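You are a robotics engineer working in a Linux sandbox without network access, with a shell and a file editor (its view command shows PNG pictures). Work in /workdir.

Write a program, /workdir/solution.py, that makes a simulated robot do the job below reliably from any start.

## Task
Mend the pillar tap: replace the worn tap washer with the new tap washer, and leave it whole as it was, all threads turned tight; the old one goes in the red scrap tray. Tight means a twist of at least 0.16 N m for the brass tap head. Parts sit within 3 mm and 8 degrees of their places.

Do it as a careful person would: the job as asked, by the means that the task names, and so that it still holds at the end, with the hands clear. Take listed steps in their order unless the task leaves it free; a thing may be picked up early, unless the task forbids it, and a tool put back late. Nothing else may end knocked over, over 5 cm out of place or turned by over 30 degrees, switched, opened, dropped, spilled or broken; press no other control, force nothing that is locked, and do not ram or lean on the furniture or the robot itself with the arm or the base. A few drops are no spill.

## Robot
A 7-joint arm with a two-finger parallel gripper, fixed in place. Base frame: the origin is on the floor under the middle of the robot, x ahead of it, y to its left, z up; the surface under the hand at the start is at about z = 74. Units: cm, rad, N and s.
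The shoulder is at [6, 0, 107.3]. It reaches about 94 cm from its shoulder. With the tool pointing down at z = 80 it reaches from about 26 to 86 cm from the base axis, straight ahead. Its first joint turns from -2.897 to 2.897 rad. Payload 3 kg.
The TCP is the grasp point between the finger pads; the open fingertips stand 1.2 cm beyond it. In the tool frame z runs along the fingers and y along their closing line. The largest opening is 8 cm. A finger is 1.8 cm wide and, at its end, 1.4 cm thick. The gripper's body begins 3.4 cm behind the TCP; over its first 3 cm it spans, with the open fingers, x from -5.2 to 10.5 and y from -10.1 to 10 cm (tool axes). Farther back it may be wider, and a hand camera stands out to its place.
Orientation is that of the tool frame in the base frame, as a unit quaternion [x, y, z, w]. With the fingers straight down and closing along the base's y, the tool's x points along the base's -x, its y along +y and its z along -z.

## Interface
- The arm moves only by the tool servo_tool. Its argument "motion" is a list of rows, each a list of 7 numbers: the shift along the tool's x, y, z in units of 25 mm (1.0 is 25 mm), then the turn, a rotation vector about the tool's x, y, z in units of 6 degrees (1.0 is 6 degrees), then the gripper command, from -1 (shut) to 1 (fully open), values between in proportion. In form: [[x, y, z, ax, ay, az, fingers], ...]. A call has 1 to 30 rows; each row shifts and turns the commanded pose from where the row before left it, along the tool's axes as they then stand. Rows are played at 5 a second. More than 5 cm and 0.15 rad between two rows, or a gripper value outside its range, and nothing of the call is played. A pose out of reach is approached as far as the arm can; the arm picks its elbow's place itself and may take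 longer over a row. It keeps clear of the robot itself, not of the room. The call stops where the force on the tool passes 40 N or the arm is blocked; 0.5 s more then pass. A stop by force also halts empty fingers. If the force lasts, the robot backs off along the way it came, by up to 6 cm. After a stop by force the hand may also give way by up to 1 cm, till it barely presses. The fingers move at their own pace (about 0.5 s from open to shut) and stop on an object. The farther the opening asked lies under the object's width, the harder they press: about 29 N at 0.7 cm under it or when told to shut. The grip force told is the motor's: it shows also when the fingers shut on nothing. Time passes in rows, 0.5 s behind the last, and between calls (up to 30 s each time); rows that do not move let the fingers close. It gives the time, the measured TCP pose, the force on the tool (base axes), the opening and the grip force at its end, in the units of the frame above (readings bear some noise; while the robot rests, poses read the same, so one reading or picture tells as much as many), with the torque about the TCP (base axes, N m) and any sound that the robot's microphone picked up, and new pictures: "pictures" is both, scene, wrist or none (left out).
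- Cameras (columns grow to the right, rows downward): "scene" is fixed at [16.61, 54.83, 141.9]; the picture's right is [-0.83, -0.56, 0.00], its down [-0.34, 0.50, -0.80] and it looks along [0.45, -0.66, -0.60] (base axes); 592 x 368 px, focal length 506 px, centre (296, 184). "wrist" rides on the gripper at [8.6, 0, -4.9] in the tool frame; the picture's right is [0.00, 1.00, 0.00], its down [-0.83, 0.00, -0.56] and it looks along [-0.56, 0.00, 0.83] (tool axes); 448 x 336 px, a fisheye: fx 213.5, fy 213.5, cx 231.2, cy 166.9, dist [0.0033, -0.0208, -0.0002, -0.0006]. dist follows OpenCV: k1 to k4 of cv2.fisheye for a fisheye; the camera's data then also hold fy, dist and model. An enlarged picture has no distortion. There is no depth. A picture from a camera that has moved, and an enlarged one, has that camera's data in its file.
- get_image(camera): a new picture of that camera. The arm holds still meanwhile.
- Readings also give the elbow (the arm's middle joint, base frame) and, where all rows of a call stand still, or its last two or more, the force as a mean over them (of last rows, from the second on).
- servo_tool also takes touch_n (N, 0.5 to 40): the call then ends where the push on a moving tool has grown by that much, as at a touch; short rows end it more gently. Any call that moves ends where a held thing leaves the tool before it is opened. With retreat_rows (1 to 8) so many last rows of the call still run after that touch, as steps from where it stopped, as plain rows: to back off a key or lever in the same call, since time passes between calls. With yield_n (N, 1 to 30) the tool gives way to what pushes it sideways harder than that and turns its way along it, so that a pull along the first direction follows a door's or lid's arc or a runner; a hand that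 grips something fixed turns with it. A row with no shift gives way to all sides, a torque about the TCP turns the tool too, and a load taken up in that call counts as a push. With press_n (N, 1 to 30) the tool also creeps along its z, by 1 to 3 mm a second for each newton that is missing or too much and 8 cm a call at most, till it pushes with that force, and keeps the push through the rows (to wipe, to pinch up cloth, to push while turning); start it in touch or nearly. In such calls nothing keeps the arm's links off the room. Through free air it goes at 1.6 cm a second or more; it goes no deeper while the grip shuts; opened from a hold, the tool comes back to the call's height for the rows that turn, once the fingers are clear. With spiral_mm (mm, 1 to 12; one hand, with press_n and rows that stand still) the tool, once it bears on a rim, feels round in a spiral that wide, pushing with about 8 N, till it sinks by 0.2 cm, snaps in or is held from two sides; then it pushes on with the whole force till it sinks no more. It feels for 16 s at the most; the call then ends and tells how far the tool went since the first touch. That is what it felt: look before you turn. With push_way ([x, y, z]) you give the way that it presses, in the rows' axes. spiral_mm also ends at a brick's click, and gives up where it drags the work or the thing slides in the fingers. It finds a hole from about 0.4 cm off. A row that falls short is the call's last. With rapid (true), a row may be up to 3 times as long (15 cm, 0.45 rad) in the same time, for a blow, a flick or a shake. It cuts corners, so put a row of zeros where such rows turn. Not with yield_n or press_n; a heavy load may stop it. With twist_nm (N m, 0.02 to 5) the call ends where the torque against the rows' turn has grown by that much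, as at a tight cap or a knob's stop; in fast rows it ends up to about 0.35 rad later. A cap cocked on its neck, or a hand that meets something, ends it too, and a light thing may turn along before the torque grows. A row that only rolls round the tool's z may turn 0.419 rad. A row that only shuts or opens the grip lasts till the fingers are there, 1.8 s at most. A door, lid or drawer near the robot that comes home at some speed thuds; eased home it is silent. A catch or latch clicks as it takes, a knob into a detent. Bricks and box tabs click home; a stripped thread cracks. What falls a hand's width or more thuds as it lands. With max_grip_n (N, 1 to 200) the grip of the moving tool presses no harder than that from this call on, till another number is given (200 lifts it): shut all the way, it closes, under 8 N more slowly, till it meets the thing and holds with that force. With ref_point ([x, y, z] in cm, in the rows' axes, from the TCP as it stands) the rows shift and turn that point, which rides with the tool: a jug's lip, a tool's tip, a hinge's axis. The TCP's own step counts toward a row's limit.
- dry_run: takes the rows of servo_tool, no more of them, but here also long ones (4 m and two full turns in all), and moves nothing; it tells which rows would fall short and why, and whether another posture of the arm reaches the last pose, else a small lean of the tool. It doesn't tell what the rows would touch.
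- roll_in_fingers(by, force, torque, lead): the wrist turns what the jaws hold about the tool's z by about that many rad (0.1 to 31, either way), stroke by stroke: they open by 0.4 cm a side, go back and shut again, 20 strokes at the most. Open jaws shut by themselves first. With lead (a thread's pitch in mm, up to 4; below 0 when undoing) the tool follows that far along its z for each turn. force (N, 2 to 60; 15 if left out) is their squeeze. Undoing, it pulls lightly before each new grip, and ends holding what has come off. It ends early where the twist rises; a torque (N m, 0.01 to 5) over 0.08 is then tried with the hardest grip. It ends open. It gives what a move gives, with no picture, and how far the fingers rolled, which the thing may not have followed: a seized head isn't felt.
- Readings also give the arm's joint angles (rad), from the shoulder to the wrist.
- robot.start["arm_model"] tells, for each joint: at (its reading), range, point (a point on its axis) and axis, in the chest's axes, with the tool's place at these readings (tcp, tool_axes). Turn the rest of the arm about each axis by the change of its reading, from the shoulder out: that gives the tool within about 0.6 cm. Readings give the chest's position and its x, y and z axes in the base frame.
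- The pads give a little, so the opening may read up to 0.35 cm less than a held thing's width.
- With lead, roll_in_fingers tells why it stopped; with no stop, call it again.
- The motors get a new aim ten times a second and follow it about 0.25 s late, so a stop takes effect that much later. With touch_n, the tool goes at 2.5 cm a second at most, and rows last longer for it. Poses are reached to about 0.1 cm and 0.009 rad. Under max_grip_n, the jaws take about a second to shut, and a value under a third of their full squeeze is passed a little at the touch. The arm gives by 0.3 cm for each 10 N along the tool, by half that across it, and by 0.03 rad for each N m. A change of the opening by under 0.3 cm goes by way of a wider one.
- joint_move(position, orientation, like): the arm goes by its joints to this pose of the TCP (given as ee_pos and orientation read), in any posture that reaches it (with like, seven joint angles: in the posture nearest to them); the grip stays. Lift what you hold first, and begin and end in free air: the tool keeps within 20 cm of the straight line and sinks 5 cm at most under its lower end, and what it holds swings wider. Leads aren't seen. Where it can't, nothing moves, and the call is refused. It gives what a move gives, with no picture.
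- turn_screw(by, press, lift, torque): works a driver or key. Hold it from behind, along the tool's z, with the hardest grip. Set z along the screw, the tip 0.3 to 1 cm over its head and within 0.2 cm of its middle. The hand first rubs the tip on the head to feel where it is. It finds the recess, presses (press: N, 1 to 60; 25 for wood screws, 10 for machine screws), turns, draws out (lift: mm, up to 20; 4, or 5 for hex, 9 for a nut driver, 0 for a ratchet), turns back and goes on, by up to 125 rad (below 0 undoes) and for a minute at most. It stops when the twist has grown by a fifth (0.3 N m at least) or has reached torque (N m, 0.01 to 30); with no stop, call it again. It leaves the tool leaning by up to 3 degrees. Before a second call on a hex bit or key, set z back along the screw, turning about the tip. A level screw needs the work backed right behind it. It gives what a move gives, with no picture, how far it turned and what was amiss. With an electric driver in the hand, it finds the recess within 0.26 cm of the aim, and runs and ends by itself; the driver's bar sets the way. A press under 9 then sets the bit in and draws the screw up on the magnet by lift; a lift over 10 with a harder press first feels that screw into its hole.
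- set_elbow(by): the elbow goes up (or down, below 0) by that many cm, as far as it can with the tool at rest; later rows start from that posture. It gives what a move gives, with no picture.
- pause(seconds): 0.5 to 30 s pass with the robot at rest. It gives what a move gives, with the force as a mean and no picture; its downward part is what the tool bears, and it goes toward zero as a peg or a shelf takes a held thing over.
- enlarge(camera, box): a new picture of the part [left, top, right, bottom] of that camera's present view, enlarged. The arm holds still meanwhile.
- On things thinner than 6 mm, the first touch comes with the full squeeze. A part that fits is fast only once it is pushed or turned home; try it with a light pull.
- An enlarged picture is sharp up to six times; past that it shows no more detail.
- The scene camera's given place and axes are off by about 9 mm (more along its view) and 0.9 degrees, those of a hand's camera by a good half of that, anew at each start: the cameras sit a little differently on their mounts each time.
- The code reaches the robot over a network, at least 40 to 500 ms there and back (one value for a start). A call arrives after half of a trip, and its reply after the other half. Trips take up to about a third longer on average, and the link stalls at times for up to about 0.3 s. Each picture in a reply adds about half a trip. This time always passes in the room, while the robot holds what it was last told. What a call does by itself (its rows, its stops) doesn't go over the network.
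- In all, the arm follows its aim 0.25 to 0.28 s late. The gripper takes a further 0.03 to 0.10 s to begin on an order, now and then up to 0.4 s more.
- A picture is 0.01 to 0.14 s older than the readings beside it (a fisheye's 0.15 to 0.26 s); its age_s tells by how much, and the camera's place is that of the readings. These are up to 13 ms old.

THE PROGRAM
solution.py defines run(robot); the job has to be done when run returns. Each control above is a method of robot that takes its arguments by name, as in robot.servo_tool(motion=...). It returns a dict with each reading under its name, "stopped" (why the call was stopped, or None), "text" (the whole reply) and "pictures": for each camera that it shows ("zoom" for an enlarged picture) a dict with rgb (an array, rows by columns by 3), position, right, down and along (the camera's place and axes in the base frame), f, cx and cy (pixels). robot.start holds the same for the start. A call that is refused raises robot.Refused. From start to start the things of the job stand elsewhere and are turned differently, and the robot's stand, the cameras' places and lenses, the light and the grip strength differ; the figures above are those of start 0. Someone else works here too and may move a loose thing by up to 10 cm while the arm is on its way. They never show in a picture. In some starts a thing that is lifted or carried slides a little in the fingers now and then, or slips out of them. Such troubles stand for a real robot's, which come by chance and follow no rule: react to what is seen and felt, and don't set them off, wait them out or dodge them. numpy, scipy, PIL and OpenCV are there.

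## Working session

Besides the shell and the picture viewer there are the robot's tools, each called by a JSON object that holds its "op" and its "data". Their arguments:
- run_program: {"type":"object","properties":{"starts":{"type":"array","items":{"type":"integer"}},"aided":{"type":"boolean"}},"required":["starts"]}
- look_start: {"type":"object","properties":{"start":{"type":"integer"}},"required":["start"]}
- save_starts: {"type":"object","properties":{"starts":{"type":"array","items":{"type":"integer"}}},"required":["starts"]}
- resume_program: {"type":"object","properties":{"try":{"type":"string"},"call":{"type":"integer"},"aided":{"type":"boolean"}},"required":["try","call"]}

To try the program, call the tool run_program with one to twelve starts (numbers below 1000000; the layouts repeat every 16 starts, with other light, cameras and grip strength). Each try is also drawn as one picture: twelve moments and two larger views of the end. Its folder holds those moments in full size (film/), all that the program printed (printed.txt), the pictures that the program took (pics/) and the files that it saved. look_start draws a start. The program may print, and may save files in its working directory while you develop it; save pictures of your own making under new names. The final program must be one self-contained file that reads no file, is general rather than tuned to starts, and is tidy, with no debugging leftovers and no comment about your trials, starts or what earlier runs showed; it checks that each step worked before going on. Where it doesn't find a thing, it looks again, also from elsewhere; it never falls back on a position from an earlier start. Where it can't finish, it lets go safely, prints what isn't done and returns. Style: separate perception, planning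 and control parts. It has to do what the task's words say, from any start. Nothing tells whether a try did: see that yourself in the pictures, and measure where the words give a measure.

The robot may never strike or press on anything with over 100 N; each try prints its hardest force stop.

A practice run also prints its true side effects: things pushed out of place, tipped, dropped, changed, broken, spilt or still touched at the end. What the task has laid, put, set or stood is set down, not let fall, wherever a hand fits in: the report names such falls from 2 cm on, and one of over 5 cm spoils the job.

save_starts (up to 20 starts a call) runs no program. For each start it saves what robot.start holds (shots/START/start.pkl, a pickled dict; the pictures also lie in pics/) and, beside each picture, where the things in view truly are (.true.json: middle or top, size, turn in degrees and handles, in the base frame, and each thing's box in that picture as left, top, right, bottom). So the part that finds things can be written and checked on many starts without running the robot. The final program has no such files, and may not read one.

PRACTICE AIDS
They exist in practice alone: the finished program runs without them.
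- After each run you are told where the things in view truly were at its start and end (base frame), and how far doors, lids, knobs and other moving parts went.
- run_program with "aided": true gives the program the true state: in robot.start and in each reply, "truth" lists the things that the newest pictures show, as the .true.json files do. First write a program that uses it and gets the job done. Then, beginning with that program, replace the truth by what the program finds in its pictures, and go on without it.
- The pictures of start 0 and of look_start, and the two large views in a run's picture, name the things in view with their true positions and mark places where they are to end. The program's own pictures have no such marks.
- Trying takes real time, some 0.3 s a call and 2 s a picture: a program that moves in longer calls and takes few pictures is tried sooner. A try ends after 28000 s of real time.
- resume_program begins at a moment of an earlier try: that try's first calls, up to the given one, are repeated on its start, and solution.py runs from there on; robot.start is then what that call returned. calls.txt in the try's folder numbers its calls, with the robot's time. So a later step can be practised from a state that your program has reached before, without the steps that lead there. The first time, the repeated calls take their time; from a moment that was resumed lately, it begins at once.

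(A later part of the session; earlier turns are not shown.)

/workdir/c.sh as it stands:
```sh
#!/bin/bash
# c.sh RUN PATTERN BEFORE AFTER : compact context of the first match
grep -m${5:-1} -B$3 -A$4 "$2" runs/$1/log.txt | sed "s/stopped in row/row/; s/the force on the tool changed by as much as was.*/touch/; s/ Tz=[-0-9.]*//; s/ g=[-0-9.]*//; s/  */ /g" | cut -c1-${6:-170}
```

{"op": "run_program", "data": {"starts": [4,5,6,7,8,9,10,11,12,13,14,15], "aided": true}}

```text
start 4: the program ran to its end; ended at 963 s after 635 calls; force stops 0; side effects: spare tap handle was dropped, not set down; spare tap head was dropped, not set down; picture: runs/043_start4/film.png
truly, at the start (base frame, cm): new tap washer middle [45.9, 43.9, 75.7], turned -61.0 degrees; brass tap head middle [47.9, 53.6, 85.1], turned -45.0 degrees; cross handle middle [47.9, 53.6, 88.2], turned -45.0 degrees; scrap tray top [61.6, 43.3, 74.4], turned -49.0 degrees; red seal middle [65.3, 22.1, 74.6], turned -45.0 degrees; trap body middle [72.6, 30.9, 77.6], turned 45.0 degrees; red scrap tray middle [61.6, 43.3, 74.9], turned -49.0 degrees; black sealing ring middle [72.7, 16.1, 75.2], turned -45.0 degrees; seal rest middle [72.7, 16.1, 74.5], turned -45.0 degrees
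truly, at the end (base frame, cm): new tap washer middle [47.8, 54.3, 83.1], turned 74.0 degrees; brass tap head middle [26.0, 32.2, 75.4], turned 170.0 degrees; cross handle middle [42.7, 44.0, 75.0], turned 147.0 degrees; worn tap washer middle [61.7, 43.4, 76.1], turned 96.0 degrees; scrap tray top [61.7, 43.3, 74.4], turned -49.0 degrees
While trying to take the handle off: let go
While trying to take the head out: let go
While trying to put the worn washer in the scrap tray: let go
While trying to put the new washer in: let go
While trying to put the new washer in: the part slipped out of the fingers
While trying to put the new washer in: the new washer isn't in sight
Not done: put the new washer in; screw the head in tight; push the handle on; see that the worn washer is still in the tray

start 5: the program ran to its end; ended at 717 s after 481 calls; force stops 0; side effects: none; picture: runs/043_start5/film.png
truly, at the start (base frame, cm): new tap washer middle [77.5, 23.4, 75.7], turned -39.0 degrees; brass tap head middle [66.8, 34.0, 85.1], turned -90.0 degrees; cross handle middle [66.8, 34.0, 88.2], turned -90.0 degrees; scrap tray top [47.5, 28.6, 74.4], turned 103.0 degrees
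truly, at the end (base frame, cm): new tap washer middle [77.5, 23.4, 75.7], turned -39.0 degrees; brass tap head middle [53.0, 46.2, 77.1], turned -35.0 degrees; cross handle middle [58.9, 14.2, 75.0], turned -107.0 degrees; worn tap washer middle [66.4, 34.5, 83.2], turned -130.0 degrees; scrap tray top [47.5, 28.6, 74.4], turned 103.0 degrees; trap body middle [68.2, 0.5, 77.6], turned 0.0 degrees; red seal middle [56.8, -0.5, 74.6], turned -90.0 degrees; black sealing ring middle [57.8, -10.0, 75.2], turned -90.0 degrees; seal rest middle [57.8, -10.0, 74.5], turned -90.0 degrees; trap bottom middle [67.8, -10.0, 76.6], turned -90.0 degrees; red scrap tray middle [47.5, 28.6, 74.9], turned 103.0 degrees
While trying to take the head out: let go
While trying to put the worn washer in the scrap tray: let go
While trying to put the worn washer in the scrap tray: the worn washer isn't in sight
Not done: put the worn washer in the scrap tray; put the new washer in; screw the head in tight; push the handle on; see that the

start 6: the program ran to its end; ended at 547 s after 379 calls; force stops 0; side effects: none; picture: runs/043_start6/film.png
truly, at the start (base frame, cm): new tap washer middle [38.4, 61.8, 75.7], turned -128.0 degrees; brass tap head middle [47.9, 67.7, 85.1], turned -45.0 degrees; cross handle middle [47.9, 67.7, 88.2], turned -45.0 degrees; scrap tray top [44.2, 47.5, 74.4], turned -23.0 degrees; red scrap tray middle [44.2, 47.5, 74.9], turned -23.0 degrees; red seal middle [65.3, 36.3, 74.6], turned -45.0 degrees; trap body middle [72.6, 45.1, 77.6], turned 45.0 degrees; black sealing ring middle [72.7, 30.3, 75.2], turned -45.0 degrees; seal rest middle [72.7, 30.3, 74.5], turned -45.0 degrees
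truly, at the end (base frame, cm): new tap washer middle [39.9, 56.9, 74.8], turned -79.0 degrees; brass tap head middle [27.9, 67.8, 77.1], turned -127.0 degrees; cross handle middle [34.4, 54.3, 75.0], turned 72.0 degrees; worn tap washer middle [47.2, 67.8, 83.1], turned -59.0 degrees; scrap tray top [44.2, 47.5, 74.4], turned -23.0 degrees; red scrap tray middle [44.2, 47.5, 74.9], turned -23.0 degrees; trap body middle [72.6, 45.1, 77.6], turned 45.0 degrees; red seal middle [65.3, 36.3, 74.6], turned -45.0 degrees; tap leaflet middle [70.9, 78.3, 87.3], turned -39.0 degrees
While trying to take the handle off: let go
While trying to put the worn washer in the scrap tray: let go
While trying to put the worn washer in the scrap tray: the worn washer isn't in sight
Not done: put the worn washer in the scrap tray; put the new washer in; screw the head in tight; push the handle on; see that the

start 7: the program ran to its end; ended at 612 s after 356 calls; force stops 0; side effects: spare tap washer worn was dropped, not set down; picture: runs/043_start7/film.png
truly, at the start (base frame, cm): new tap washer middle [53.0, 17.7, 75.7], turned -16.0 degrees; brass tap head middle [66.8, 9.0, 85.1], turned -90.0 degrees; cross handle middle [66.8, 9.0, 88.2], turned -90.0 degrees; scrap tray top [49.8, 1.2, 74.4], turned -117.0 degrees; red scrap tray middle [49.8, 1.2, 74.9], turned -117.0 degrees
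truly, at the end (base frame, cm): new tap washer middle [53.0, 17.7, 75.7], turned -16.0 degrees; brass tap head middle [44.8, 3.3, 75.4], turned -2.0 degrees; cross handle middle [60.8, 26.9, 75.0], turned -96.0 degrees; worn tap washer middle [58.2, -1.5, 74.8], turned -94.0 degrees; red seal middle [56.8, -25.5, 74.6], turned -90.0 degrees; trap body middle [68.2, -24.5, 77.6], turned 0.0 degrees; black sealing ring middle [57.8, -35.0, 75.2], turned -90.0 degrees; seal rest middle [57.8, -35.0, 74.5], turned -90.0 degrees; trap bottom middle [67.8, -35.0, 76.6], turned -90.0 degrees
While trying to take the head out: let go
While trying to take the head out: the scrap tray isn't in sight
While trying to put the worn washer in the scrap tray: let go
While trying to put the worn washer in the scrap tray: the scrap tray isn't in sight
Not done: put the worn washer in the scrap tray; put the new washer in; screw the head in tight; push the handle on; see that the

start 8: the program ran to its end; ended at 564 s after 379 calls; force stops 1, the hardest at 40 N; side effects: spare tap washer worn was dropped, not set down; picture: runs/043_start8/film.png
truly, at the start (base frame, cm): new tap washer middle [41.3, 54.6, 75.7], turned 171.0 degrees; brass tap head middle [51.5, 50.1, 85.1], turned -45.0 degrees; cross handle middle [51.5, 50.1, 88.2], turned -45.0 degrees; scrap tray top [49.2, 35.3, 74.4], turned -40.0 degrees; red scrap tray middle [49.2, 35.3, 74.9], turned -40.0 degrees; red seal middle [68.8, 18.6, 74.6], turned -45.0 degrees
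truly, at the end (base frame, cm): new tap washer middle [41.3, 54.6, 75.7], turned 171.0 degrees; brass tap head middle [39.9, 52.6, 75.4], turned -168.0 degrees; cross handle middle [8.2, 41.4, 74.9], turned 61.0 degrees; worn tap washer middle [50.4, 46.2, 77.7], turned -66.0 degrees; scrap tray top [49.2, 35.3, 74.4], turned -40.0 degrees; red scrap tray middle [49.2, 35.3, 74.9], turned -40.0 degrees; tap leaflet middle [64.1, 60.4, 87.3], turned -50.0 degrees; trap body middle [76.2, 27.4, 77.6], turned 45.0 degrees; red seal middle [68.8, 18.6, 74.6], turned -45.0 degrees
While trying to take the handle off: the part slipped out of the fingers
While trying to take the handle off: let go
While trying to take the head out: let go
While trying to take the head out: the arm was held up (stopped in row 16: the force on the tool passed its limit at 40 N (the rea
While trying to put the worn washer in the scrap tray: let go
While trying to put the worn washer in the scrap tray: the hand doesn't fit round the worn washer
Not done: put the worn washer in the scrap tray; put the new washer in; screw the head in tight; push the handle on; see that the

start 9: the program ran to its end; ended at 682 s after 382 calls; force stops 0; side effects: none; picture: runs/043_start9/film.png
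truly, at the start (base frame, cm): new tap washer middle [27.9, 49.4, 75.7], turned 52.0 degrees; brass tap head middle [47.9, 53.6, 85.1], turned -45.0 degrees; cross handle middle [47.9, 53.6, 88.2], turned -45.0 degrees; scrap tray top [47.5, 36.7, 74.4], turned -63.0 degrees; red scrap tray middle [47.5, 36.7, 74.9], turned -63.0 degrees; red seal middle [65.3, 22.1, 74.6], turned -45.0 degrees; trap body middle [72.6, 30.9, 77.6], turned 45.0 degrees
truly, at the end (base frame, cm): new tap washer middle [27.9, 49.4, 75.7], turned 52.0 degrees; brass tap head middle [34.5, 40.3, 77.1], turned -64.0 degrees; cross handle middle [36.8, 59.0, 75.0], turned 144.0 degrees; worn tap washer middle [47.7, 54.0, 83.2], turned -32.0 degrees; scrap tray top [47.5, 36.7, 74.4], turned -63.0 degrees; red scrap tray middle [47.5, 36.7, 74.9], turned -63.0 degrees; trap body middle [72.6, 30.9, 77.6], turned 45.0 degrees; red seal middle [65.3, 22.1, 74.6], turned -45.0 degrees; tap leaflet middle [70.3, 65.0, 87.3], turned -43.0 degrees; black sealing ring middle [72.7, 16.1, 75.2], turned -45.0 degrees; seal rest middle [72.7, 16.1, 74.5], turned -45.0 degrees; trap bottom middle [79.8, 23.2, 76.6], turned -45.0 degrees
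While trying to take the handle off: let go
While trying to take the head out: let go
While trying to put the worn washer in the scrap tray: let go
While trying to put the worn washer in the scrap tray: the worn washer isn't in sight
Not done: put the worn washer in the scrap tray; put the new washer in; screw the head in tight; push the handle on; see that the

start 10: the program ran to its end; ended at 1011 s after 568 calls; force stops 0; side effects: none; picture: runs/043_start10/film.png
truly, at the start (base frame, cm): new tap washer middle [34.7, 62.3, 75.7], turned -127.0 degrees; brass tap head middle [51.5, 57.1, 85.1], turned -45.0 degrees; cross handle middle [51.5, 57.1, 88.2], turned -45.0 degrees; scrap tray top [54.0, 39.6, 74.4], turned -64.0 degrees
truly, at the end (base frame, cm): brass tap head middle [51.5, 57.1, 85.1], turned -106.0 degrees; cross handle middle [51.5, 57.1, 88.2], turned -45.0 degrees; worn tap washer middle [53.9, 39.8, 76.1], turned -81.0 degrees; scrap tray top [54.0, 39.6, 74.4], turned -64.0 degrees; red scrap tray middle [54.0, 39.6, 74.9], turned -64.0 degrees; trap body middle [76.2, 34.5, 77.6], turned 45.0 degrees; red seal middle [68.8, 25.7, 74.6], turned -45.0 degrees; black sealing ring middle [76.2, 19.7, 75.2], turned -45.0 degrees; seal rest middle [76.2, 19.7, 74.5], turned -45.0 degrees; tap leaflet middle [64.6, 73.1, 87.3], turned -51.0 degrees; trap bottom middle [83.3, 26.7, 76.6], turned -45.0 degrees
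While trying to take the handle off: let go
While trying to take the head out: let go
The tap is mended.

start 11: the program ran to its end; ended at 867 s after 462 calls; force stops 0; side effects: spare tap handle on the floor; picture: runs/043_start11/film.png
truly, at the start (base frame, cm): new tap washer middle [25.8, 68.1, 75.7], turned 27.0 degrees; brass tap head middle [47.9, 60.7, 85.1], turned -45.0 degrees; cross handle middle [47.9, 60.7, 88.2], turned -45.0 degrees; scrap tray top [54.4, 40.1, 74.4], turned -54.0 degrees
truly, at the end (base frame, cm): new tap washer middle [25.8, 68.1, 75.7], turned 27.0 degrees; brass tap head middle [47.9, 60.7, 85.1], turned -45.0 degrees; scrap tray top [54.4, 40.1, 74.4], turned -54.0 degrees; trap body middle [72.6, 38.0, 77.6], turned 45.0 degrees; black sealing ring middle [72.7, 23.2, 75.2], turned -45.0 degrees; seal rest middle [72.7, 23.2, 74.5], turned -45.0 degrees; trap bottom middle [79.8, 30.3, 76.6], turned -45.0 degrees; red seal middle [65.3, 29.2, 74.6], turned -45.0 degrees; red scrap tray middle [54.4, 40.1, 74.9], turned -54.0 degrees; trap leaflet middle [106.9, 39.0, 87.3], turned -45.0 degrees
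While trying to take the handle off: let go
While trying to take the handle off: the handle isn't in sight
Not done: take the handle off; take the head out; put the worn washer in the scrap tray; put the new washer in; screw the head in

start 12: the program ran to its end; ended at 714 s after 431 calls; force stops 1, the hardest at 40 N; side effects: none; picture: runs/043_start12/film.png
truly, at the start (base frame, cm): new tap washer middle [49.5, 66.8, 75.7], turned 49.0 degrees; brass tap head middle [51.5, 57.1, 85.1], turned -45.0 degrees; cross handle middle [51.5, 57.1, 88.2], turned -45.0 degrees; scrap tray top [64.0, 42.4, 74.4], turned -31.0 degrees
truly, at the end (base frame, cm): new tap washer middle [49.5, 66.8, 75.7], turned 49.0 degrees; brass tap head middle [39.3, 46.9, 77.1], turned 37.0 degrees; cross handle middle [34.6, 60.6, 74.9], turned -144.0 degrees; worn tap washer middle [51.1, 57.7, 83.2], turned -54.0 degrees; scrap tray top [64.0, 42.4, 74.4], turned -31.0 degrees; trap body middle [76.2, 34.5, 77.6], turned 45.0 degrees; red scrap tray middle [64.0, 42.4, 74.9], turned -31.0 degrees; red seal middle [68.8, 25.7, 74.6], turned -45.0 degrees; trap bottom middle [83.3, 26.7, 76.6], turned -45.0 degrees; black sealing ring middle [76.2, 19.7, 75.2], turned -45.0 degrees; seal rest middle [76.2, 19.7, 74.5], turned -45.0 degrees; tap leaflet middle [65.0, 72.4, 87.3], turned -44.0 degrees
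While trying to take the handle off: the part slipped out of the fingers
While trying to take the handle off: let go
While trying to take the head out: the arm was held up (stopped in row 13: the force on the tool passed its limit at 40 N (the rea
While trying to take the head out: the part slid in the fingers
While trying to put the worn washer in the scrap tray: let go
While trying to put the worn washer in the scrap tray: the worn washer isn't in sight
Not done: put the worn washer in the scrap tray; put the new washer in; screw the head in tight; push the handle on; see that the

start 13: the program ran to its end; ended at 791 s after 526 calls; force stops 0; side effects: none; picture: runs/043_start13/film.png
truly, at the start (base frame, cm): new tap washer middle [43.8, 53.2, 75.7], turned -37.0 degrees; brass tap head middle [44.4, 64.2, 85.1], turned -45.0 degrees; cross handle middle [44.4, 64.2, 88.2], turned -45.0 degrees; scrap tray top [49.7, 44.7, 74.4], turned -62.0 degrees; red scrap tray middle [49.7, 44.7, 74.9], turned -62.0 degrees; red seal middle [61.7, 32.7, 74.6], turned -45.0 degrees; trap body middle [69.1, 41.5, 77.6], turned 45.0 degrees; black sealing ring middle [69.2, 26.7, 75.2], turned -45.0 degrees; seal rest middle [69.2, 26.7, 74.5], turned -45.0 degrees
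truly, at the end (base frame, cm): new tap washer middle [51.0, 72.6, 75.4], turned 145.0 degrees; brass tap head middle [26.4, 64.0, 77.1], turned -128.0 degrees; cross handle middle [29.4, 51.4, 74.9], turned -120.0 degrees; worn tap washer middle [49.7, 44.8, 76.1], turned -173.0 degrees; scrap tray top [49.8, 44.8, 74.4], turned -62.0 degrees; trap body middle [69.1, 41.5, 77.6], turned 45.0 degrees; black sealing ring middle [69.2, 26.7, 75.2], turned -45.0 degrees; trap bottom middle [76.2, 33.8, 76.6], turned -45.0 degrees; seal rest middle [69.2, 26.7, 74.5], turned -45.0 degrees; red seal middle [61.7, 32.7, 74.6], turned -45.0 degrees; red scrap tray middle [49.8, 44.8, 74.9], turned -62.0 degrees; trap leaflet middle [103.4, 42.5, 87.3], turned -45.0 degrees
While trying to take the handle off: let go
While trying to put the worn washer in the scrap tray: let go
While trying to put the worn washer in the scrap tray: the tray has moved or has no room for the hand
While trying to put the new washer in: let go
While trying to put the new washer in: the new washer isn't in sight
Not done: put the new washer in; screw the head in tight; push the handle on; see that the worn washer is still in the tray

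start 14: the program ran to its end; ended at 898 s after 653 calls; force stops 0; side effects: none; picture: runs/043_start14/film.png
truly, at the start (base frame, cm): new tap washer middle [30.6, 48.6, 75.7], turned -93.0 degrees; brass tap head middle [47.9, 53.6, 85.1], turned -45.0 degrees; cross handle middle [47.9, 53.6, 88.2], turned -45.0 degrees; scrap tray top [55.2, 37.4, 74.4], turned -80.0 degrees; red seal middle [65.3, 22.1, 74.6], turned -45.0 degrees; red scrap tray middle [55.2, 37.4, 74.9], turned -80.0 degrees; trap body middle [72.6, 30.9, 77.6], turned 45.0 degrees; black sealing ring middle [72.7, 16.1, 75.2], turned -45.0 degrees; seal rest middle [72.7, 16.1, 74.5], turned -45.0 degrees; trap bottom middle [79.8, 23.2, 76.6], turned -45.0 degrees
truly, at the end (base frame, cm): brass tap head middle [47.9, 53.6, 85.1], turned -106.0 degrees; cross handle middle [47.9, 53.6, 88.2], turned -45.0 degrees; worn tap washer middle [55.7, 37.4, 76.1], turned -89.0 degrees; scrap tray top [55.8, 37.5, 74.4], turned -81.0 degrees; red scrap tray middle [55.8, 37.5, 74.9], turned -81.0 degrees; trap body middle [72.6, 30.9, 77.6], turned 45.0 degrees; red seal middle [65.3, 22.1, 74.6], turned -45.0 degrees; black sealing ring middle [72.7, 16.1, 75.2], turned -45.0 degrees; trap bottom middle [79.8, 23.2, 76.6], turned -45.0 degrees; seal rest middle [72.7, 16.1, 74.5], turned -45.0 degrees
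While trying to take the handle off: the part slipped out of the fingers
While trying to take the head out: let go
While trying to put the worn washer in the scrap tray: let go
While trying to put the worn washer in the scrap tray: the tray has moved or has no room for the hand
While trying to put the worn washer in the scrap tray: the part slipped out of the fingers
While trying to put the new washer in: let go
The tap is mended.

start 15: the program ran to its end; ended at 1226 s after 834 calls; force stops 0; side effects: none; picture: runs/043_start15/film.png
truly, at the start (base frame, cm): new tap washer middle [41.9, 67.2, 75.7], turned -18.0 degrees; brass tap head middle [47.9, 53.6, 85.1], turned -45.0 degrees; cross handle middle [47.9, 53.6, 88.2], turned -45.0 degrees; scrap tray top [63.0, 45.6, 74.4], turned -35.0 degrees
truly, at the end (base frame, cm): brass tap head middle [47.9, 53.6, 85.1], turned 15.0 degrees; cross handle middle [49.0, 50.0, 78.1], turned -22.0 degrees; worn tap washer middle [63.0, 45.5, 76.1], turned -70.0 degrees; scrap tray top [63.1, 45.6, 74.4], turned -35.0 degrees; red scrap tray middle [63.1, 45.6, 74.9], turned -35.0 degrees; tap leaflet middle [72.2, 61.9, 87.3], turned -45.0 degrees; trap body middle [72.6, 30.9, 77.6], turned 45.0 degrees; red seal middle [65.3, 22.1, 74.6], turned -45.0 degrees
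While trying to take the handle off: let go
While trying to take the head out: let go
While trying to put the new washer in: the part slipped out of the fingers
While trying to put the new washer in: let go
While trying to screw the head in tight: the part slipped out of the fingers
While trying to screw the head in tight: let go
While trying to push the handle on: the hand doesn't fit round the handle
Not done: push the handle on; see that the worn washer is still in the tray
```

```bash
cd /workdir; for s in 8 12; do echo == $s; bash c.sh 043_start$s "held up" 16 12 1 260 | sed 's/ e=[0-9.]*//'; done
```

```text
== 8
 233 n=1 p=[51.4 49.96 90.72] a=[-13.7 -0.2 0.3] F=[-0.5, -0.4, -0.3] w=4.39 q=[ 0.72 0.57 0.13 1.7 -0.09 0.87 1.13] 
 234 n=1 p=[51.52 50.03 90.75] a=[-13.7 0.2 -0. ] F=[-0.2, -0.1, 0.2] w=4.39 q=[ 0.72 0.57 0.13 1.69 -0.09 0.89 1.12] 
 235 n=13 {'touch_n': 5} p=[51.56 50. 85.65] a=[-13.7 0.2 -0. ] F=[-1.2, -0.5, 0.3] w=4.39 q=[ 0.72 0.66 0.12 1.7 -0.1 0.8 1.13] 
 236 n=1 p=[51.58 50. 85.69] a=[-13.7 0.2 -0. ] F=[-0.2, 0.5, -0.1] w=4.39 q=[ 0.72 0.65 0.12 1.7 -0.1 0.8 1.13] 
 237 n=1 p=[51.46 49.95 85.73] a=[-13.7 0.2 0.1] F=[0.4, 0.0, 0.0] w=4.39 q=[ 0.72 0.65 0.12 1.7 -0.1 0.8 1.13] 
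 238 n=3 {'max_grip_n': 60} p=[51.53 50.04 85.7 ] a=[-14. 0.1 0.2] F=[2.3, 3.3, 0.4] w=2.96 q=[ 0.72 0.65 0.12 1.7 -0.1 0.79 1.14] 
 239 n=16 p=[51.57 50.03 85.86] a=[166.1 0.4 -0.2] F=[2.6, 1.2, -0.4] w=2.96 q=[ 0.25 0.79 0.69 1.67 -0.62 0.9 -1.71] 
 240 n=5 {'touch_n': 4.5} p=[51.57 50.03 85.86] a=[166.2 0.3 -0.2] F=[2.9, 1.5, -0.1] w=2.96 q=[ 0.25 0.79 0.69 1.67 -0.62 0.9 -1.71] row 4: touch
 241 n=1 p=[51.57 50.03 85.86] a=[165.9 0.2 -0.1] F=[5.1, 3.2, -0.2] w=2.96 q=[ 0.25 0.79 0.69 1.67 -0.62 0.9 -1.71] 
 242 n=1 p=[51.57 50.04 85.86] a=[166.1 0.2 -0.1] F=[0.0, 0.1, -1.1] w=4.38 q=[ 0.25 0.79 0.69 1.67 -0.62 0.9 -1.71] 
 243 n=8 p=[51.44 49.97 85.85] a=[-14.5 0.2 -0.3] F=[-0.5, -0.3, 0.2] w=4.38 q=[ 0.73 0.65 0.12 1.7 -0.1 0.81 1.15] 
 244 n=1 p=[51.45 49.96 85.88] a=[-14.1 0.2 -0.1] F=[0.0, 0.1, 0.6] w=4.38 q=[ 0.72 0.65 0.12 1.7 -0.1 0.81 1.14] 
 245 n=1 p=[51.44 49.96 85.74] a=[-14.1 0.3 -0.2] F=[0.8, -0.4, 0.1] w=4.38 q=[ 0.72 0.65 0.12 1.7 -0.1 0.8 1.14] 
 246 n=1 p=[51.5 49.99 85.86] a=[-14.1 -0.1 0.1] F=[-0.3, -0.1, -0.1] w=4.38 q=[ 0.73 0.65 0.12 1.7 -0.1 0.79 1.14] 
 247 n=3 {'max_grip_n': 60} p=[51.53 50.05 85.9 ] a=[-14. -0.2 0.1] F=[1.0, 2.4, -0.9] w=2.97 q=[ 0.73 0.65 0.12 1.7 -0.1 0.79 1.14] 
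 248 n=16 p=[51.51 50.05 86.01] a=[163.3 -0. -0.3] F=[0.8, 0.6, 1.1] w=2.96 q=[ 0.25 0.79 0.69 1.67 -0.61 0.9 -1.67] row 16: the force on the tool passed its limit at 40 N (the
SAY While trying to take the head out: the arm was held up (row 16: the force on the tool passed its limit at 40 N (the readings are from after the stop); the commanded pose is now the measured one)
STEP take the head out POINT call=248 t=355.3
 249 n=5 {'touch_n': 4.5} p=[51.51 50.05 86.01] a=[163.2 0.1 -0.2] F=[-0.9, -0.3, 0.1] w=2.96 q=[ 0.25 0.79 0.68 1.67 -0.61 0.9 -1.67] row 3: touch
 250 n=1 p=[51.51 50.05 86.01] a=[163.2 0.1 -0.2] F=[0.0, -0.6, -0.1] w=2.96 q=[ 0.25 0.79 0.68 1.67 -0.61 0.9 -1.67] 
 251 n=1 p=[51.51 50.05 86.01] a=[163.2 -0.1 -0.3] F=[0.5, 0.2, 0.5] w=4.39 q=[ 0.25 0.79 0.68 1.67 -0.61 0.9 -1.67] 
 252 n=4 p=[51.48 50.04 91.46] a=[163.2 -0. -0.2] F=[-0.1, -0.3, 0.0] w=4.39 q=[ 0.22 0.7 0.73 1.67 -0.55 0.98 -1.7 ] 
 253 n=1 p=[51.46 50.09 92.37] a=[163.2 0.1 -0.2] F=[0.2, 0.1, -0.1] w=4.39 q=[ 0.22 0.69 0.74 1.67 -0.54 1. -1.7 ] 
 254 n=4 p=[52.9 48.63 92.37] a=[133.8 -0.1 -0.2] F=[-0.8, -1.0, 0.2] w=4.39 q=[ 0.26 0.65 0.65 1.68 -0.46 0.97 -1.26] 
 255 n=1 p=[52.91 48.63 92.37] a=[134.1 -0.1 -0.2] F=[0.3, 0.3, -0.7] w=7.95 q=[ 0.26 0.65 0.65 1.68 -0.46 0.97 -1.27] 
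 258 n=13 p=[50.1 48.64 92.29] a=[43.8 0. 0.3] F=[0.1, -0.2, 0.1] w=7.95 q=[ 0.48 0.52 0.39 1.77 -0.24 0.89 0.22] 
ESTt tap head at call 260 [51.5 50. 82.61] err=[-0.01 -0.08 0.01] tilt=0.4/0 dyaw=0.7 match=0.94 0.5s
 261 n=9 p=[51.5 50.04 92.28] a=[-16.7 -0.2 0.1] F=[0.5, 0.5, 0.5] w=7.95 q=[ 0.66 0.55 0.2 1.69 -0.13 0.91 1.2 ] 
 262 n=1 p=[51.49 50.03 92.3 ] a=[-16.4 -0.2 0.1] F=[0.6, 0.1, 0.1] w=7.95 q=[ 0.66 0.55 0.2 1.69 -0.13 0.91 1.2 ] 
== 12
 175 n=5 {'touch_n': 4.5} p=[51.46 57.14 85.69] a=[164.5 -0.2 0. ] F=[-0.9, 0.1, -0.9] w=3.0 q=[ 0.39 0.97 0.71 1.37 -0.67 1.05 -1.65] row 4: touch
 176 n=1 p=[51.46 57.14 85.69] a=[164.1 -0.1 0. ] F=[-0.8, 2.2, -1.7] w=3.0 q=[ 0.39 0.97 0.71 1.37 -0.67 1.04 -1.64] 
 177 n=1 p=[51.53 57.02 85.69] a=[164.1 0.5 -0.1] F=[-0.3, 0.5, -0.1] w=4.37 q=[ 0.39 0.96 0.71 1.38 -0.68 1.04 -1.63] 
 178 n=8 p=[51.61 57.14 85.65] a=[-16.1 -0.1 0.2] F=[-0.3, -0.1, -0.5] w=4.37 q=[ 0.75 0.83 0.19 1.41 -0.17 0.92 1.27] 
 179 n=1 p=[51.61 57.13 85.63] a=[-15.5 -0.1 0.2] F=[-0.7, 0.1, 0.4] w=4.37 q=[ 0.75 0.83 0.19 1.41 -0.18 0.92 1.26] 
 180 n=1 p=[51.47 57.07 85.69] a=[-15.7 -0.2 0. ] F=[-0.6, -0.7, 1.1] w=4.37 q=[ 0.75 0.82 0.19 1.41 -0.18 0.93 1.27] 
 181 n=3 {'max_grip_n': 60} p=[51.48 57.14 85.73] a=[-15.7 -0.2 0. ] F=[0.9, 1.1, -0.2] w=2.97 q=[ 0.75 0.82 0.19 1.41 -0.18 0.93 1.27] 
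 182 n=16 p=[51.46 57.13 85.81] a=[164.1 -0.1 -0.1] F=[3.8, 7.0, -2.4] w=2.97 q=[ 0.39 0.96 0.71 1.38 -0.67 1.04 -1.64] 
 183 n=5 {'touch_n': 4.5} p=[51.46 57.13 85.81] a=[164.3 -0.1 0. ] F=[0.9, 5.5, -0.4] w=2.97 q=[ 0.39 0.96 0.71 1.37 -0.67 1.04 -1.65] row 4: touch
 184 n=1 p=[51.46 57.13 85.81] a=[164.3 -0.1 0. ] F=[1.3, 5.0, 0.7] w=2.97 q=[ 0.39 0.96 0.71 1.38 -0.67 1.04 -1.65] 
 185 n=1 p=[51.46 57.14 85.81] a=[164.5 -0.1 0. ] F=[-0.4, 0.1, 0.0] w=4.38 q=[ 0.39 0.96 0.71 1.37 -0.67 1.04 -1.65] 
 186 n=8 p=[51.62 57.08 85.73] a=[-16.3 -0.1 0. ] F=[0.0, 0.0, -0.2] w=4.38 q=[ 0.75 0.82 0.19 1.4 -0.17 0.93 1.27] 
 187 n=1 p=[51.62 57.05 85.73] a=[-15.9 -0.1 0. ] F=[0.8, 0.2, 0.1] w=4.38 q=[ 0.75 0.82 0.19 1.4 -0.17 0.93 1.26] 
 188 n=1 p=[51.51 57.06 85.74] a=[-15.9 -0.1 -0.1] F=[-0.7, -0.1, -0.1] w=4.38 q=[ 0.75 0.82 0.19 1.41 -0.18 0.93 1.27] 
 189 n=3 {'max_grip_n': 60} p=[51.53 57.12 85.73] a=[-15.9 -0.1 0. ] F=[2.0, 2.9, -0.2] w=2.97 q=[ 0.75 0.82 0.19 1.41 -0.17 0.93 1.27] 
 190 n=16 p=[51.46 57.13 85.88] a=[114.2 0.2 -0.4] F=[-0.6, 0.2, -1.0] w=2.97 q=[ 0.49 0.9 0.56 1.39 -0.52 0.99 -0.83] row 13: the force on the tool passed its limit at 40 N (the
SAY While trying to take the head out: the arm was held up (row 13: the force on the tool passed its limit at 40 N (the readings are from after the stop); the commanded pose is now the measured one)
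STEP take the head out POINT call=190 t=300.7
 191 n=5 {'touch_n': 4.5} p=[51.45 57.16 86.38] a=[114.1 0.2 -0.4] F=[0.0, -0.3, -2.0] w=2.97 q=[ 0.49 0.89 0.56 1.39 -0.52 1. -0.83] 
GRIP tap head at call 193 shift=[0. 0. 0.] swing=[0. 0. 0.] new err=[-0.04 0.04 0.14] tilt=0.4/1 dyaw=0.1 old err=[-0.04 0.04 0.14] tilt=0.4/1 dyaw=0.1 match=0.92 1.3s
 194 n=7 p=[51.42 57.17 88.45] a=[114.1 0.2 -0.4] F=[-0.4, 0.2, -1.5] w=2.97 q=[ 0.48 0.86 0.57 1.39 -0.5 1.03 -0.84] 
 195 n=2 p=[51.49 57.04 89.93] a=[114.1 0.2 -0.4] F=[-0.5, -0.3, -1.5] w=2.97 q=[ 0.48 0.84 0.58 1.39 -0.49 1.05 -0.84] 
 196 dry every row is in reach
 197 n=7 p=[39.24 47.18 89.92] a=[64.9 0.1 0.1] F=[0.4, 0.9, -1.6] w=2.97 q=[ 0.43 0.38 0.54 2.11 -0.29 0.73 0.02] 
 198 n=3 p=[39.38 47.25 84.25] a=[65. -0.1 0.1] F=[-0.3, 0.2, -1.5] w=2.97 q=[ 0.47 0.5 0.47 2.1 -0.38 0.63 0.07] 
GRIP tap head at call 200 shift=[0. 0. 0.] swing=[0. 0. 0.] new err=[-0.02 -0. 0.23] tilt=0.1/0 dyaw=-0.0 old err=[-0.02 -0. 0.23] tilt=0.1/0 dyaw=-0.0 match=0.97 0.9s
 201 dry every row is in reach
 203 n=3 p=[39.34 47.2 79.72] a=[65. -0.3 0.2] F=[-0.3, -0.4, 5.1] w=0.84 q=[ 0.52 0.59 0.42 2.09 -0.44 0.54 0.12] 
SAY While trying to take the head out: the part slid in the fingers
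```

```bash
cd /workdir && for r in 043_start12 043_start8 041_start137 041_start142; do echo == $r; grep -E "n=16 |touch_n': 4.5|DROP" runs/$r/log.txt | head -24 | sed "s/ q=.*e=[0-9.]*//; s/ w=.*g=[0-9.]*//; s/stopped in row/row/; s/the force on the tool changed.*/touch/; s/(the read.*//" | paste - - | sed 's/  */ /g' | cut -c1-230; done; grep -l "passed its limit" runs/*/log.txt; grep -h -B1 "passed its limit" runs/028_start16/log.txt | cut -c1-200 | head -4
```

```text
== 043_start12
DROP handle off share 0.1 call 109	 136 n=16 p=[51.52 57.11 85.26] a=[164.1 -0.1 -0.2] F=[1.8, 1.6, -3.2] Tz=0.04 
 137 n=5 {'touch_n': 4.5} p=[51.52 57.11 85.26] a=[164.3 -0.1 -0.2] F=[2.5, 0.4, -1.7] Tz=0.03 row 4: touch	 146 n=16 p=[51.42 57.15 85.48] a=[164.3 -0.1 0. ] F=[-1.5, -4.2, 0.3] Tz=-0.03 
 147 n=5 {'touch_n': 4.5} p=[51.42 57.15 85.48] a=[164.4 -0.1 -0.1] F=[-0.5, -0.8, -0.5] Tz=0.02 row 3: touch	 154 n=16 p=[51.41 57.13 85.51] a=[164.3 -0. -0.1] F=[0.4, 2.4, 0.5] Tz=0.04 
 155 n=5 {'touch_n': 4.5} p=[51.41 57.13 85.51] a=[164.6 -0. -0.1] F=[1.7, 3.3, 0.6] Tz=-0.07 row 4: touch	 164 n=16 p=[51.54 57.1 85.62] a=[164.4 0.1 0.1] F=[3.3, 1.8, -0.2] Tz=-0.02 
 165 n=5 {'touch_n': 4.5} p=[51.54 57.1 85.62] a=[164.6 0.1 -0. ] F=[2.4, -0.4, 0.0] Tz=-0.01 row 3: touch	 174 n=16 p=[51.46 57.14 85.69] a=[164.5 -0.2 0. ] F=[-2.5, -0.9, -2.1] Tz=0.0 
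 175 n=5 {'touch_n': 4.5} p=[51.46 57.14 85.69] a=[164.5 -0.2 0. ] F=[-0.9, 0.1, -0.9] Tz=0.02 row 4: touch	 182 n=16 p=[51.46 57.13 85.81] a=[164.1 -0.1 -0.1] F=[3.8, 7.0, -2.4] Tz=0.02 
 183 n=5 {'touch_n': 4.5} p=[51.46 57.13 85.81] a=[164.3 -0.1 0. ] F=[0.9, 5.5, -0.4] Tz=0.0 row 4: touch	 190 n=16 p=[51.46 57.13 85.88] a=[114.2 0.2 -0.4] F=[-0.6, 0.2, -1.0] Tz=0.01 row 13: the force on the tool passed its limi
 191 n=5 {'touch_n': 4.5} p=[51.45 57.16 86.38] a=[114.1 0.2 -0.4] F=[0.0, -0.3, -2.0] Tz=0.03 	DROP worn washer off share 0.06 call 252
== 043_start8
DROP handle off share 0.06 call 102	 156 n=16 p=[51.47 50.07 85.36] a=[167.6 -0. -0.1] F=[-1.1, 3.3, -2.4] Tz=0.06 
 157 n=5 {'touch_n': 4.5} p=[51.47 50.07 85.36] a=[167.6 -0. -0.1] F=[-0.2, 3.8, -0.8] Tz=-0.03 row 4: touch	 164 n=16 p=[51.42 50.1 85.48] a=[167.3 -0. -0.1] F=[-3.2, 1.0, -1.1] Tz=-0.05 
 165 n=5 {'touch_n': 4.5} p=[51.42 50.1 85.48] a=[167.3 -0. -0.1] F=[-0.9, -0.5, -0.8] Tz=0.05 row 4: touch	 173 n=16 p=[51.46 50.05 85.49] a=[167.3 -0. -0.1] F=[1.3, 2.8, -3.6] Tz=-0.05 
 174 n=5 {'touch_n': 4.5} p=[51.46 50.05 85.49] a=[167.3 -0. -0.1] F=[-0.8, -0.9, 0.0] Tz=-0.03 row 3: touch	 181 n=16 p=[51.42 50.07 85.62] a=[166.8 -0.1 0.1] F=[-0.3, 7.0, -2.6] Tz=0.02 
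 182 n=5 {'touch_n': 4.5} p=[51.42 50.07 85.62] a=[166.9 -0.1 0.1] F=[-0.4, 3.0, -1.4] Tz=0.01 row 3: touch	 190 n=16 p=[51.49 50.07 85.71] a=[167.3 -0.1 0. ] F=[-0.7, 3.3, -3.1] Tz=-0.02 
 191 n=5 {'touch_n': 4.5} p=[51.49 50.07 85.71] a=[167.1 -0.1 0. ] F=[-0.9, -0.4, -1.5] Tz=0.03 row 5: touch	 199 n=16 p=[51.45 50.04 85.8 ] a=[167.3 0.2 -0.1] F=[0.2, 2.7, -0.1] Tz=-0.02 
 200 n=5 {'touch_n': 4.5} p=[51.52 49.99 86.36] a=[167.3 0.4 0.2] F=[-0.7, -0.3, 0.6] Tz=0.0 row 5: touch	 207 n=16 p=[51.44 50.02 85.92] a=[167.4 -0. -0.3] F=[-1.3, 2.7, 0.2] Tz=0.0 
 208 n=5 {'touch_n': 4.5} p=[51.54 50. 86.41] a=[167.1 -0.1 -0.2] F=[0.2, -0.9, -1.4] Tz=-0.01 	DROP tap head off share 0.0 call 215
 229 n=16 p=[51.52 49.96 92.33] a=[-14.2 0.4 0.2] F=[0.1, -0.7, 0.0] Tz=-0.01 	 239 n=16 p=[51.57 50.03 85.86] a=[166.1 0.4 -0.2] F=[2.6, 1.2, -0.4] Tz=0.02 
 240 n=5 {'touch_n': 4.5} p=[51.57 50.03 85.86] a=[166.2 0.3 -0.2] F=[2.9, 1.5, -0.1] Tz=0.0 row 4: touch	 248 n=16 p=[51.51 50.05 86.01] a=[163.3 -0. -0.3] F=[0.8, 0.6, 1.1] Tz=0.04 row 16: the force on the tool passed its limit 
 249 n=5 {'touch_n': 4.5} p=[51.51 50.05 86.01] a=[163.2 0.1 -0.2] F=[-0.9, -0.3, 0.1] Tz=-0.02 row 3: touch	 271 n=16 p=[51.46 50.09 85.85] a=[163.9 0.2 -0. ] F=[-0.2, 1.2, -0.2] Tz=0.04 
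 272 n=5 {'touch_n': 4.5} p=[51.46 50.09 85.85] a=[163.6 0.2 -0. ] F=[0.4, 0.4, -0.3] Tz=0.06 row 3: touch	 280 n=16 p=[51.42 50.08 86.09] a=[164.1 0.1 -0.1] F=[-0.2, -0.1, 0.4] Tz=0.04 
== 041_start137
 113 n=16 p=[47.86 53.63 85.32] a=[164.9 0.1 -0.1] F=[-1.8, 1.6, -0.8] Tz=-0.02 	 114 n=5 {'touch_n': 4.5} p=[47.86 53.63 85.32] a=[164.9 0.1 -0.1] F=[-2.8, -1.6, 0.7] Tz=0.04 row 3: touch
 122 n=16 p=[47.89 53.63 85.46] a=[164.8 -0. -0.1] F=[-4.2, -1.7, 0.5] Tz=0.03 	 123 n=5 {'touch_n': 4.5} p=[47.89 53.62 85.46] a=[164.9 -0. -0.1] F=[0.0, -0.3, 0.6] Tz=0.01 row 3: touch
 130 n=16 p=[47.91 53.61 85.54] a=[164.7 0. 0. ] F=[-3.9, -0.8, -1.7] Tz=0.0 	 131 n=5 {'touch_n': 4.5} p=[47.91 53.61 85.54] a=[164.7 0. 0. ] F=[-0.8, -1.3, -0.2] Tz=0.04 row 4: touch
 139 n=16 p=[47.84 53.62 85.62] a=[164.8 -0.2 0. ] F=[-5.8, -3.2, 1.2] Tz=0.03 	 140 n=5 {'touch_n': 4.5} p=[47.84 53.62 85.62] a=[165.1 -0.2 0. ] F=[-3.4, -1.4, 1.2] Tz=-0.04 row 3: touch
 149 n=16 p=[47.86 53.61 85.68] a=[165.2 0. 0. ] F=[-1.9, 1.7, -0.4] Tz=0.03 	 150 n=5 {'touch_n': 4.5} p=[47.86 53.61 85.68] a=[165.3 0. 0. ] F=[-3.0, 0.3, 0.1] Tz=0.04 row 4: touch
 157 n=16 p=[47.85 53.64 85.81] a=[164.6 -0.2 0. ] F=[-4.4, -0.4, -1.6] Tz=-0.03 	 158 n=5 {'touch_n': 4.5} p=[47.85 53.64 85.81] a=[165.1 -0.2 0. ] F=[-2.8, 1.4, -0.6] Tz=-0.01 row 4: touch
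 165 n=16 p=[47.85 53.64 85.79] a=[164.7 0. 0.3] F=[-5.3, 1.9, -0.6] Tz=0.0 	 166 n=5 {'touch_n': 4.5} p=[48.1 53.57 86.32] a=[164.4 0.3 0.2] F=[-0.8, -0.9, -1.7] Tz=-0.04 
 208 n=16 p=[46.48 38.21 88.35] a=[-52.2 0.2 -0.2] F=[0.3, 0.8, 0.2] Tz=-0.01 	
== 041_start142
 115 n=16 p=[47.83 53.64 85.28] a=[165.4 -0.1 -0.1] F=[-6.0, 0.7, 0.9] Tz=0.0 	 116 n=5 {'touch_n': 4.5} p=[47.83 53.64 85.28] a=[165.5 -0.1 -0.1] F=[-4.4, -0.9, 1.7] Tz=0.04 row 4: touch
 125 n=16 p=[47.87 53.63 85.36] a=[165.4 0. 0. ] F=[-2.8, 1.5, -1.8] Tz=0.03 	 126 n=5 {'touch_n': 4.5} p=[47.87 53.63 85.36] a=[165.5 0. 0. ] F=[-3.6, -2.8, -0.3] Tz=-0.03 row 2: touch
 133 n=16 p=[47.81 53.64 85.48] a=[165.4 -0.1 0. ] F=[-6.5, -1.4, -0.6] Tz=-0.03 	 134 n=5 {'touch_n': 4.5} p=[47.81 53.63 85.48] a=[165.6 0. 0. ] F=[-1.2, 1.0, 0.1] Tz=0.06 row 4: touch
 140 n=16 p=[47.86 53.62 85.57] a=[165.3 -0.1 -0.1] F=[-5.1, 0.3, 0.7] Tz=-0.05 	 141 n=5 {'touch_n': 4.5} p=[47.86 53.62 85.57] a=[165.3 -0.1 -0.1] F=[-3.1, -1.6, 0.8] Tz=0.03 row 3: touch
 150 n=16 p=[47.86 53.61 85.57] a=[165.6 0. 0. ] F=[-4.1, 0.9, 0.2] Tz=0.01 	 151 n=5 {'touch_n': 4.5} p=[47.86 53.61 85.57] a=[165.6 0. 0. ] F=[-2.9, 1.0, -0.2] Tz=0.0 row 4: touch
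 160 n=16 p=[47.86 53.66 85.74] a=[165.6 -0.2 0.3] F=[-3.7, -1.5, -1.1] Tz=-0.01 	 161 n=5 {'touch_n': 4.5} p=[48.09 53.67 86.26] a=[165.3 -0.1 0.1] F=[-0.6, 0.1, -2.1] Tz=0.0 
runs/012_start7/log.txt
runs/014_start0/log.txt
runs/021_start4/log.txt
runs/021_start8/log.txt
runs/028_start16/log.txt
runs/028_start18/log.txt
runs/043_start12/log.txt
runs/043_start8/log.txt
  304 n=1  p=[66.81  9.1  88.12] a=[121.3   0.1  -0.1] F=[-0.6, -0.5, -1.5] Tz=0.06 w=2.94 g=43.2 
  305 n=25 {'press_n': 4, 'yield_n': 1} p=[66.76  9.09 85.76] a=[121.3  -0.2   0.4] F=[-0.1, -0.3, -2.9] Tz=0.01 w=2.94 g=42.9 stopped in row 16: the force on the tool passed its limit at 40 N (the
```

```bash
cd /workdir && grep -o -h "passed its limit at [0-9]* N" runs/*/log.txt | sort | uniq -c; for r in 012_start7 014_start0 021_start4 021_start8 028_start18; do grep -m1 "passed its limit" runs/$r/log.txt | cut -c1-170; done; grep -A14 " 271 n=16" runs/043_start8/log.txt | sed "s/ q=.*e=[0-9.]*//; s/stopped in row/row/; s/the force on the tool changed.*/touch/" | cut -c1-150
```

```text
     19 passed its limit at 40 N
head       t=246.4 p=[66.84  9.06 85.82] yaw=120.0 z=[-0.014 -0.001] F=[-0.6, 0.2, -1.9] T=[0.01, 0.01, -0.03] w=2.99 g=30.7 stop=stopped in row 21: the force on the tool
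move       t=253.1 p=[66.83  9.04 85.56] yaw=0.7 z=[-0.004 -0.006] F=[1.2, 0.6, -3.4] T=[0.02, 0.05, 0.01] w=2.98 g=28.7 stop=stopped in row 28: the force on the tool pas
  116 n=1  p=[47.88 53.31 89.46] a=[109.2   0.1  -0.2] F=[2.7, -0.8, 2.9] Tz=0.0 w=0.0 g=0.0 stopped in row 1: the force on the tool passed its limit at 40 N (the 
  163 n=5  p=[49.51 50.45 87.43] a=[-15.7   0.3  -0. ] F=[0.6, 0.3, -0.1] Tz=0.0 w=0.0 g=0.0 stopped in row 5: the force on the tool passed its limit at 40 N (the 
  194 n=2  p=[47.56 48.8  87.6 ] a=[84.7 -0.1 -0.6] F=[-0.9, -0.9, 2.7] Tz=-0.03 w=7.99 g=0.1 stopped in row 2: the force on the tool passed its limit at 40 N (the 
  271 n=16  p=[51.46 50.09 85.85] a=[163.9   0.2  -0. ] F=[-0.2, 1.2, -0.2] Tz=0.04 w=2.97 g=28.9 
  272 n=5 {'touch_n': 4.5} p=[51.46 50.09 85.85] a=[163.6   0.2  -0. ] F=[0.4, 0.4, -0.3] Tz=0.06 w=2.97 g=28.7 row 3: touch
  273 n=1  p=[51.46 50.09 85.86] a=[163.6   0.2  -0. ] F=[-0.5, 3.4, 0.0] Tz=0.04 w=2.97 g=29.3 
  274 n=1  p=[51.51 49.94 85.83] a=[163.6   0.2  -0. ] F=[0.0, 0.4, -0.2] Tz=-0.02 w=4.37 g=0.1 
  275 n=8  p=[51.52 49.97 85.84] a=[-16.8   0.    0.1] F=[-0.4, 0.4, -0.4] Tz=0.01 w=4.37 g=0.1 
  276 n=1  p=[51.54 49.96 85.87] a=[-16.3   0.    0.1] F=[0.6, -0.1, 0.6] Tz=-0.04 w=4.37 g=0.0 
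  277 n=1  p=[51.54 49.96 85.87] a=[-16.3   0.    0.1] F=[0.2, -0.3, -0.4] Tz=0.0 w=4.37 g=0.0 
  278 n=1  p=[51.49 50.08 85.87] a=[-16.3   0.    0.1] F=[-0.2, 0.5, 0.2] Tz=0.02 w=4.37 g=0.1 
  279 n=3 {'max_grip_n': 60} p=[51.48 50.07 85.86] a=[-16.3   0.    0.1] F=[0.7, 0.2, -0.2] Tz=-0.01 w=2.97 g=29.2 
  280 n=16  p=[51.42 50.08 86.09] a=[164.1   0.1  -0.1] F=[-0.2, -0.1, 0.4] Tz=0.04 w=2.97 g=28.8 
  281 n=5 {'touch_n': 4.5} p=[51.42 50.08 86.09] a=[163.8   0.1  -0.1] F=[-0.1, 0.8, -0.2] Tz=0.03 w=2.97 g=29.0 row 4: touch
  282 n=1  p=[51.42 50.08 86.09] a=[163.4  -0.1   0. ] F=[-1.3, 2.5, 1.7] Tz=0.09 w=2.97 g=28.8 
  283 n=1  p=[51.5  49.91 85.95] a=[163.3  -0.1   0. ] F=[0.4, 0.4, -0.2] Tz=0.04 w=4.42 g=0.1 
  284 n=8  p=[51.61 49.98 85.96] a=[-16.9   0.3  -0.2] F=[0.4, -0.5, 0.7] Tz=0.04 w=4.42 g=0.2 
  285 n=1  p=[51.59 49.98 85.94] a=[-16.3   0.3  -0.2] F=[0.0, -0.4, -0.2] Tz=-0.03 w=4.42 g=0.1 
```

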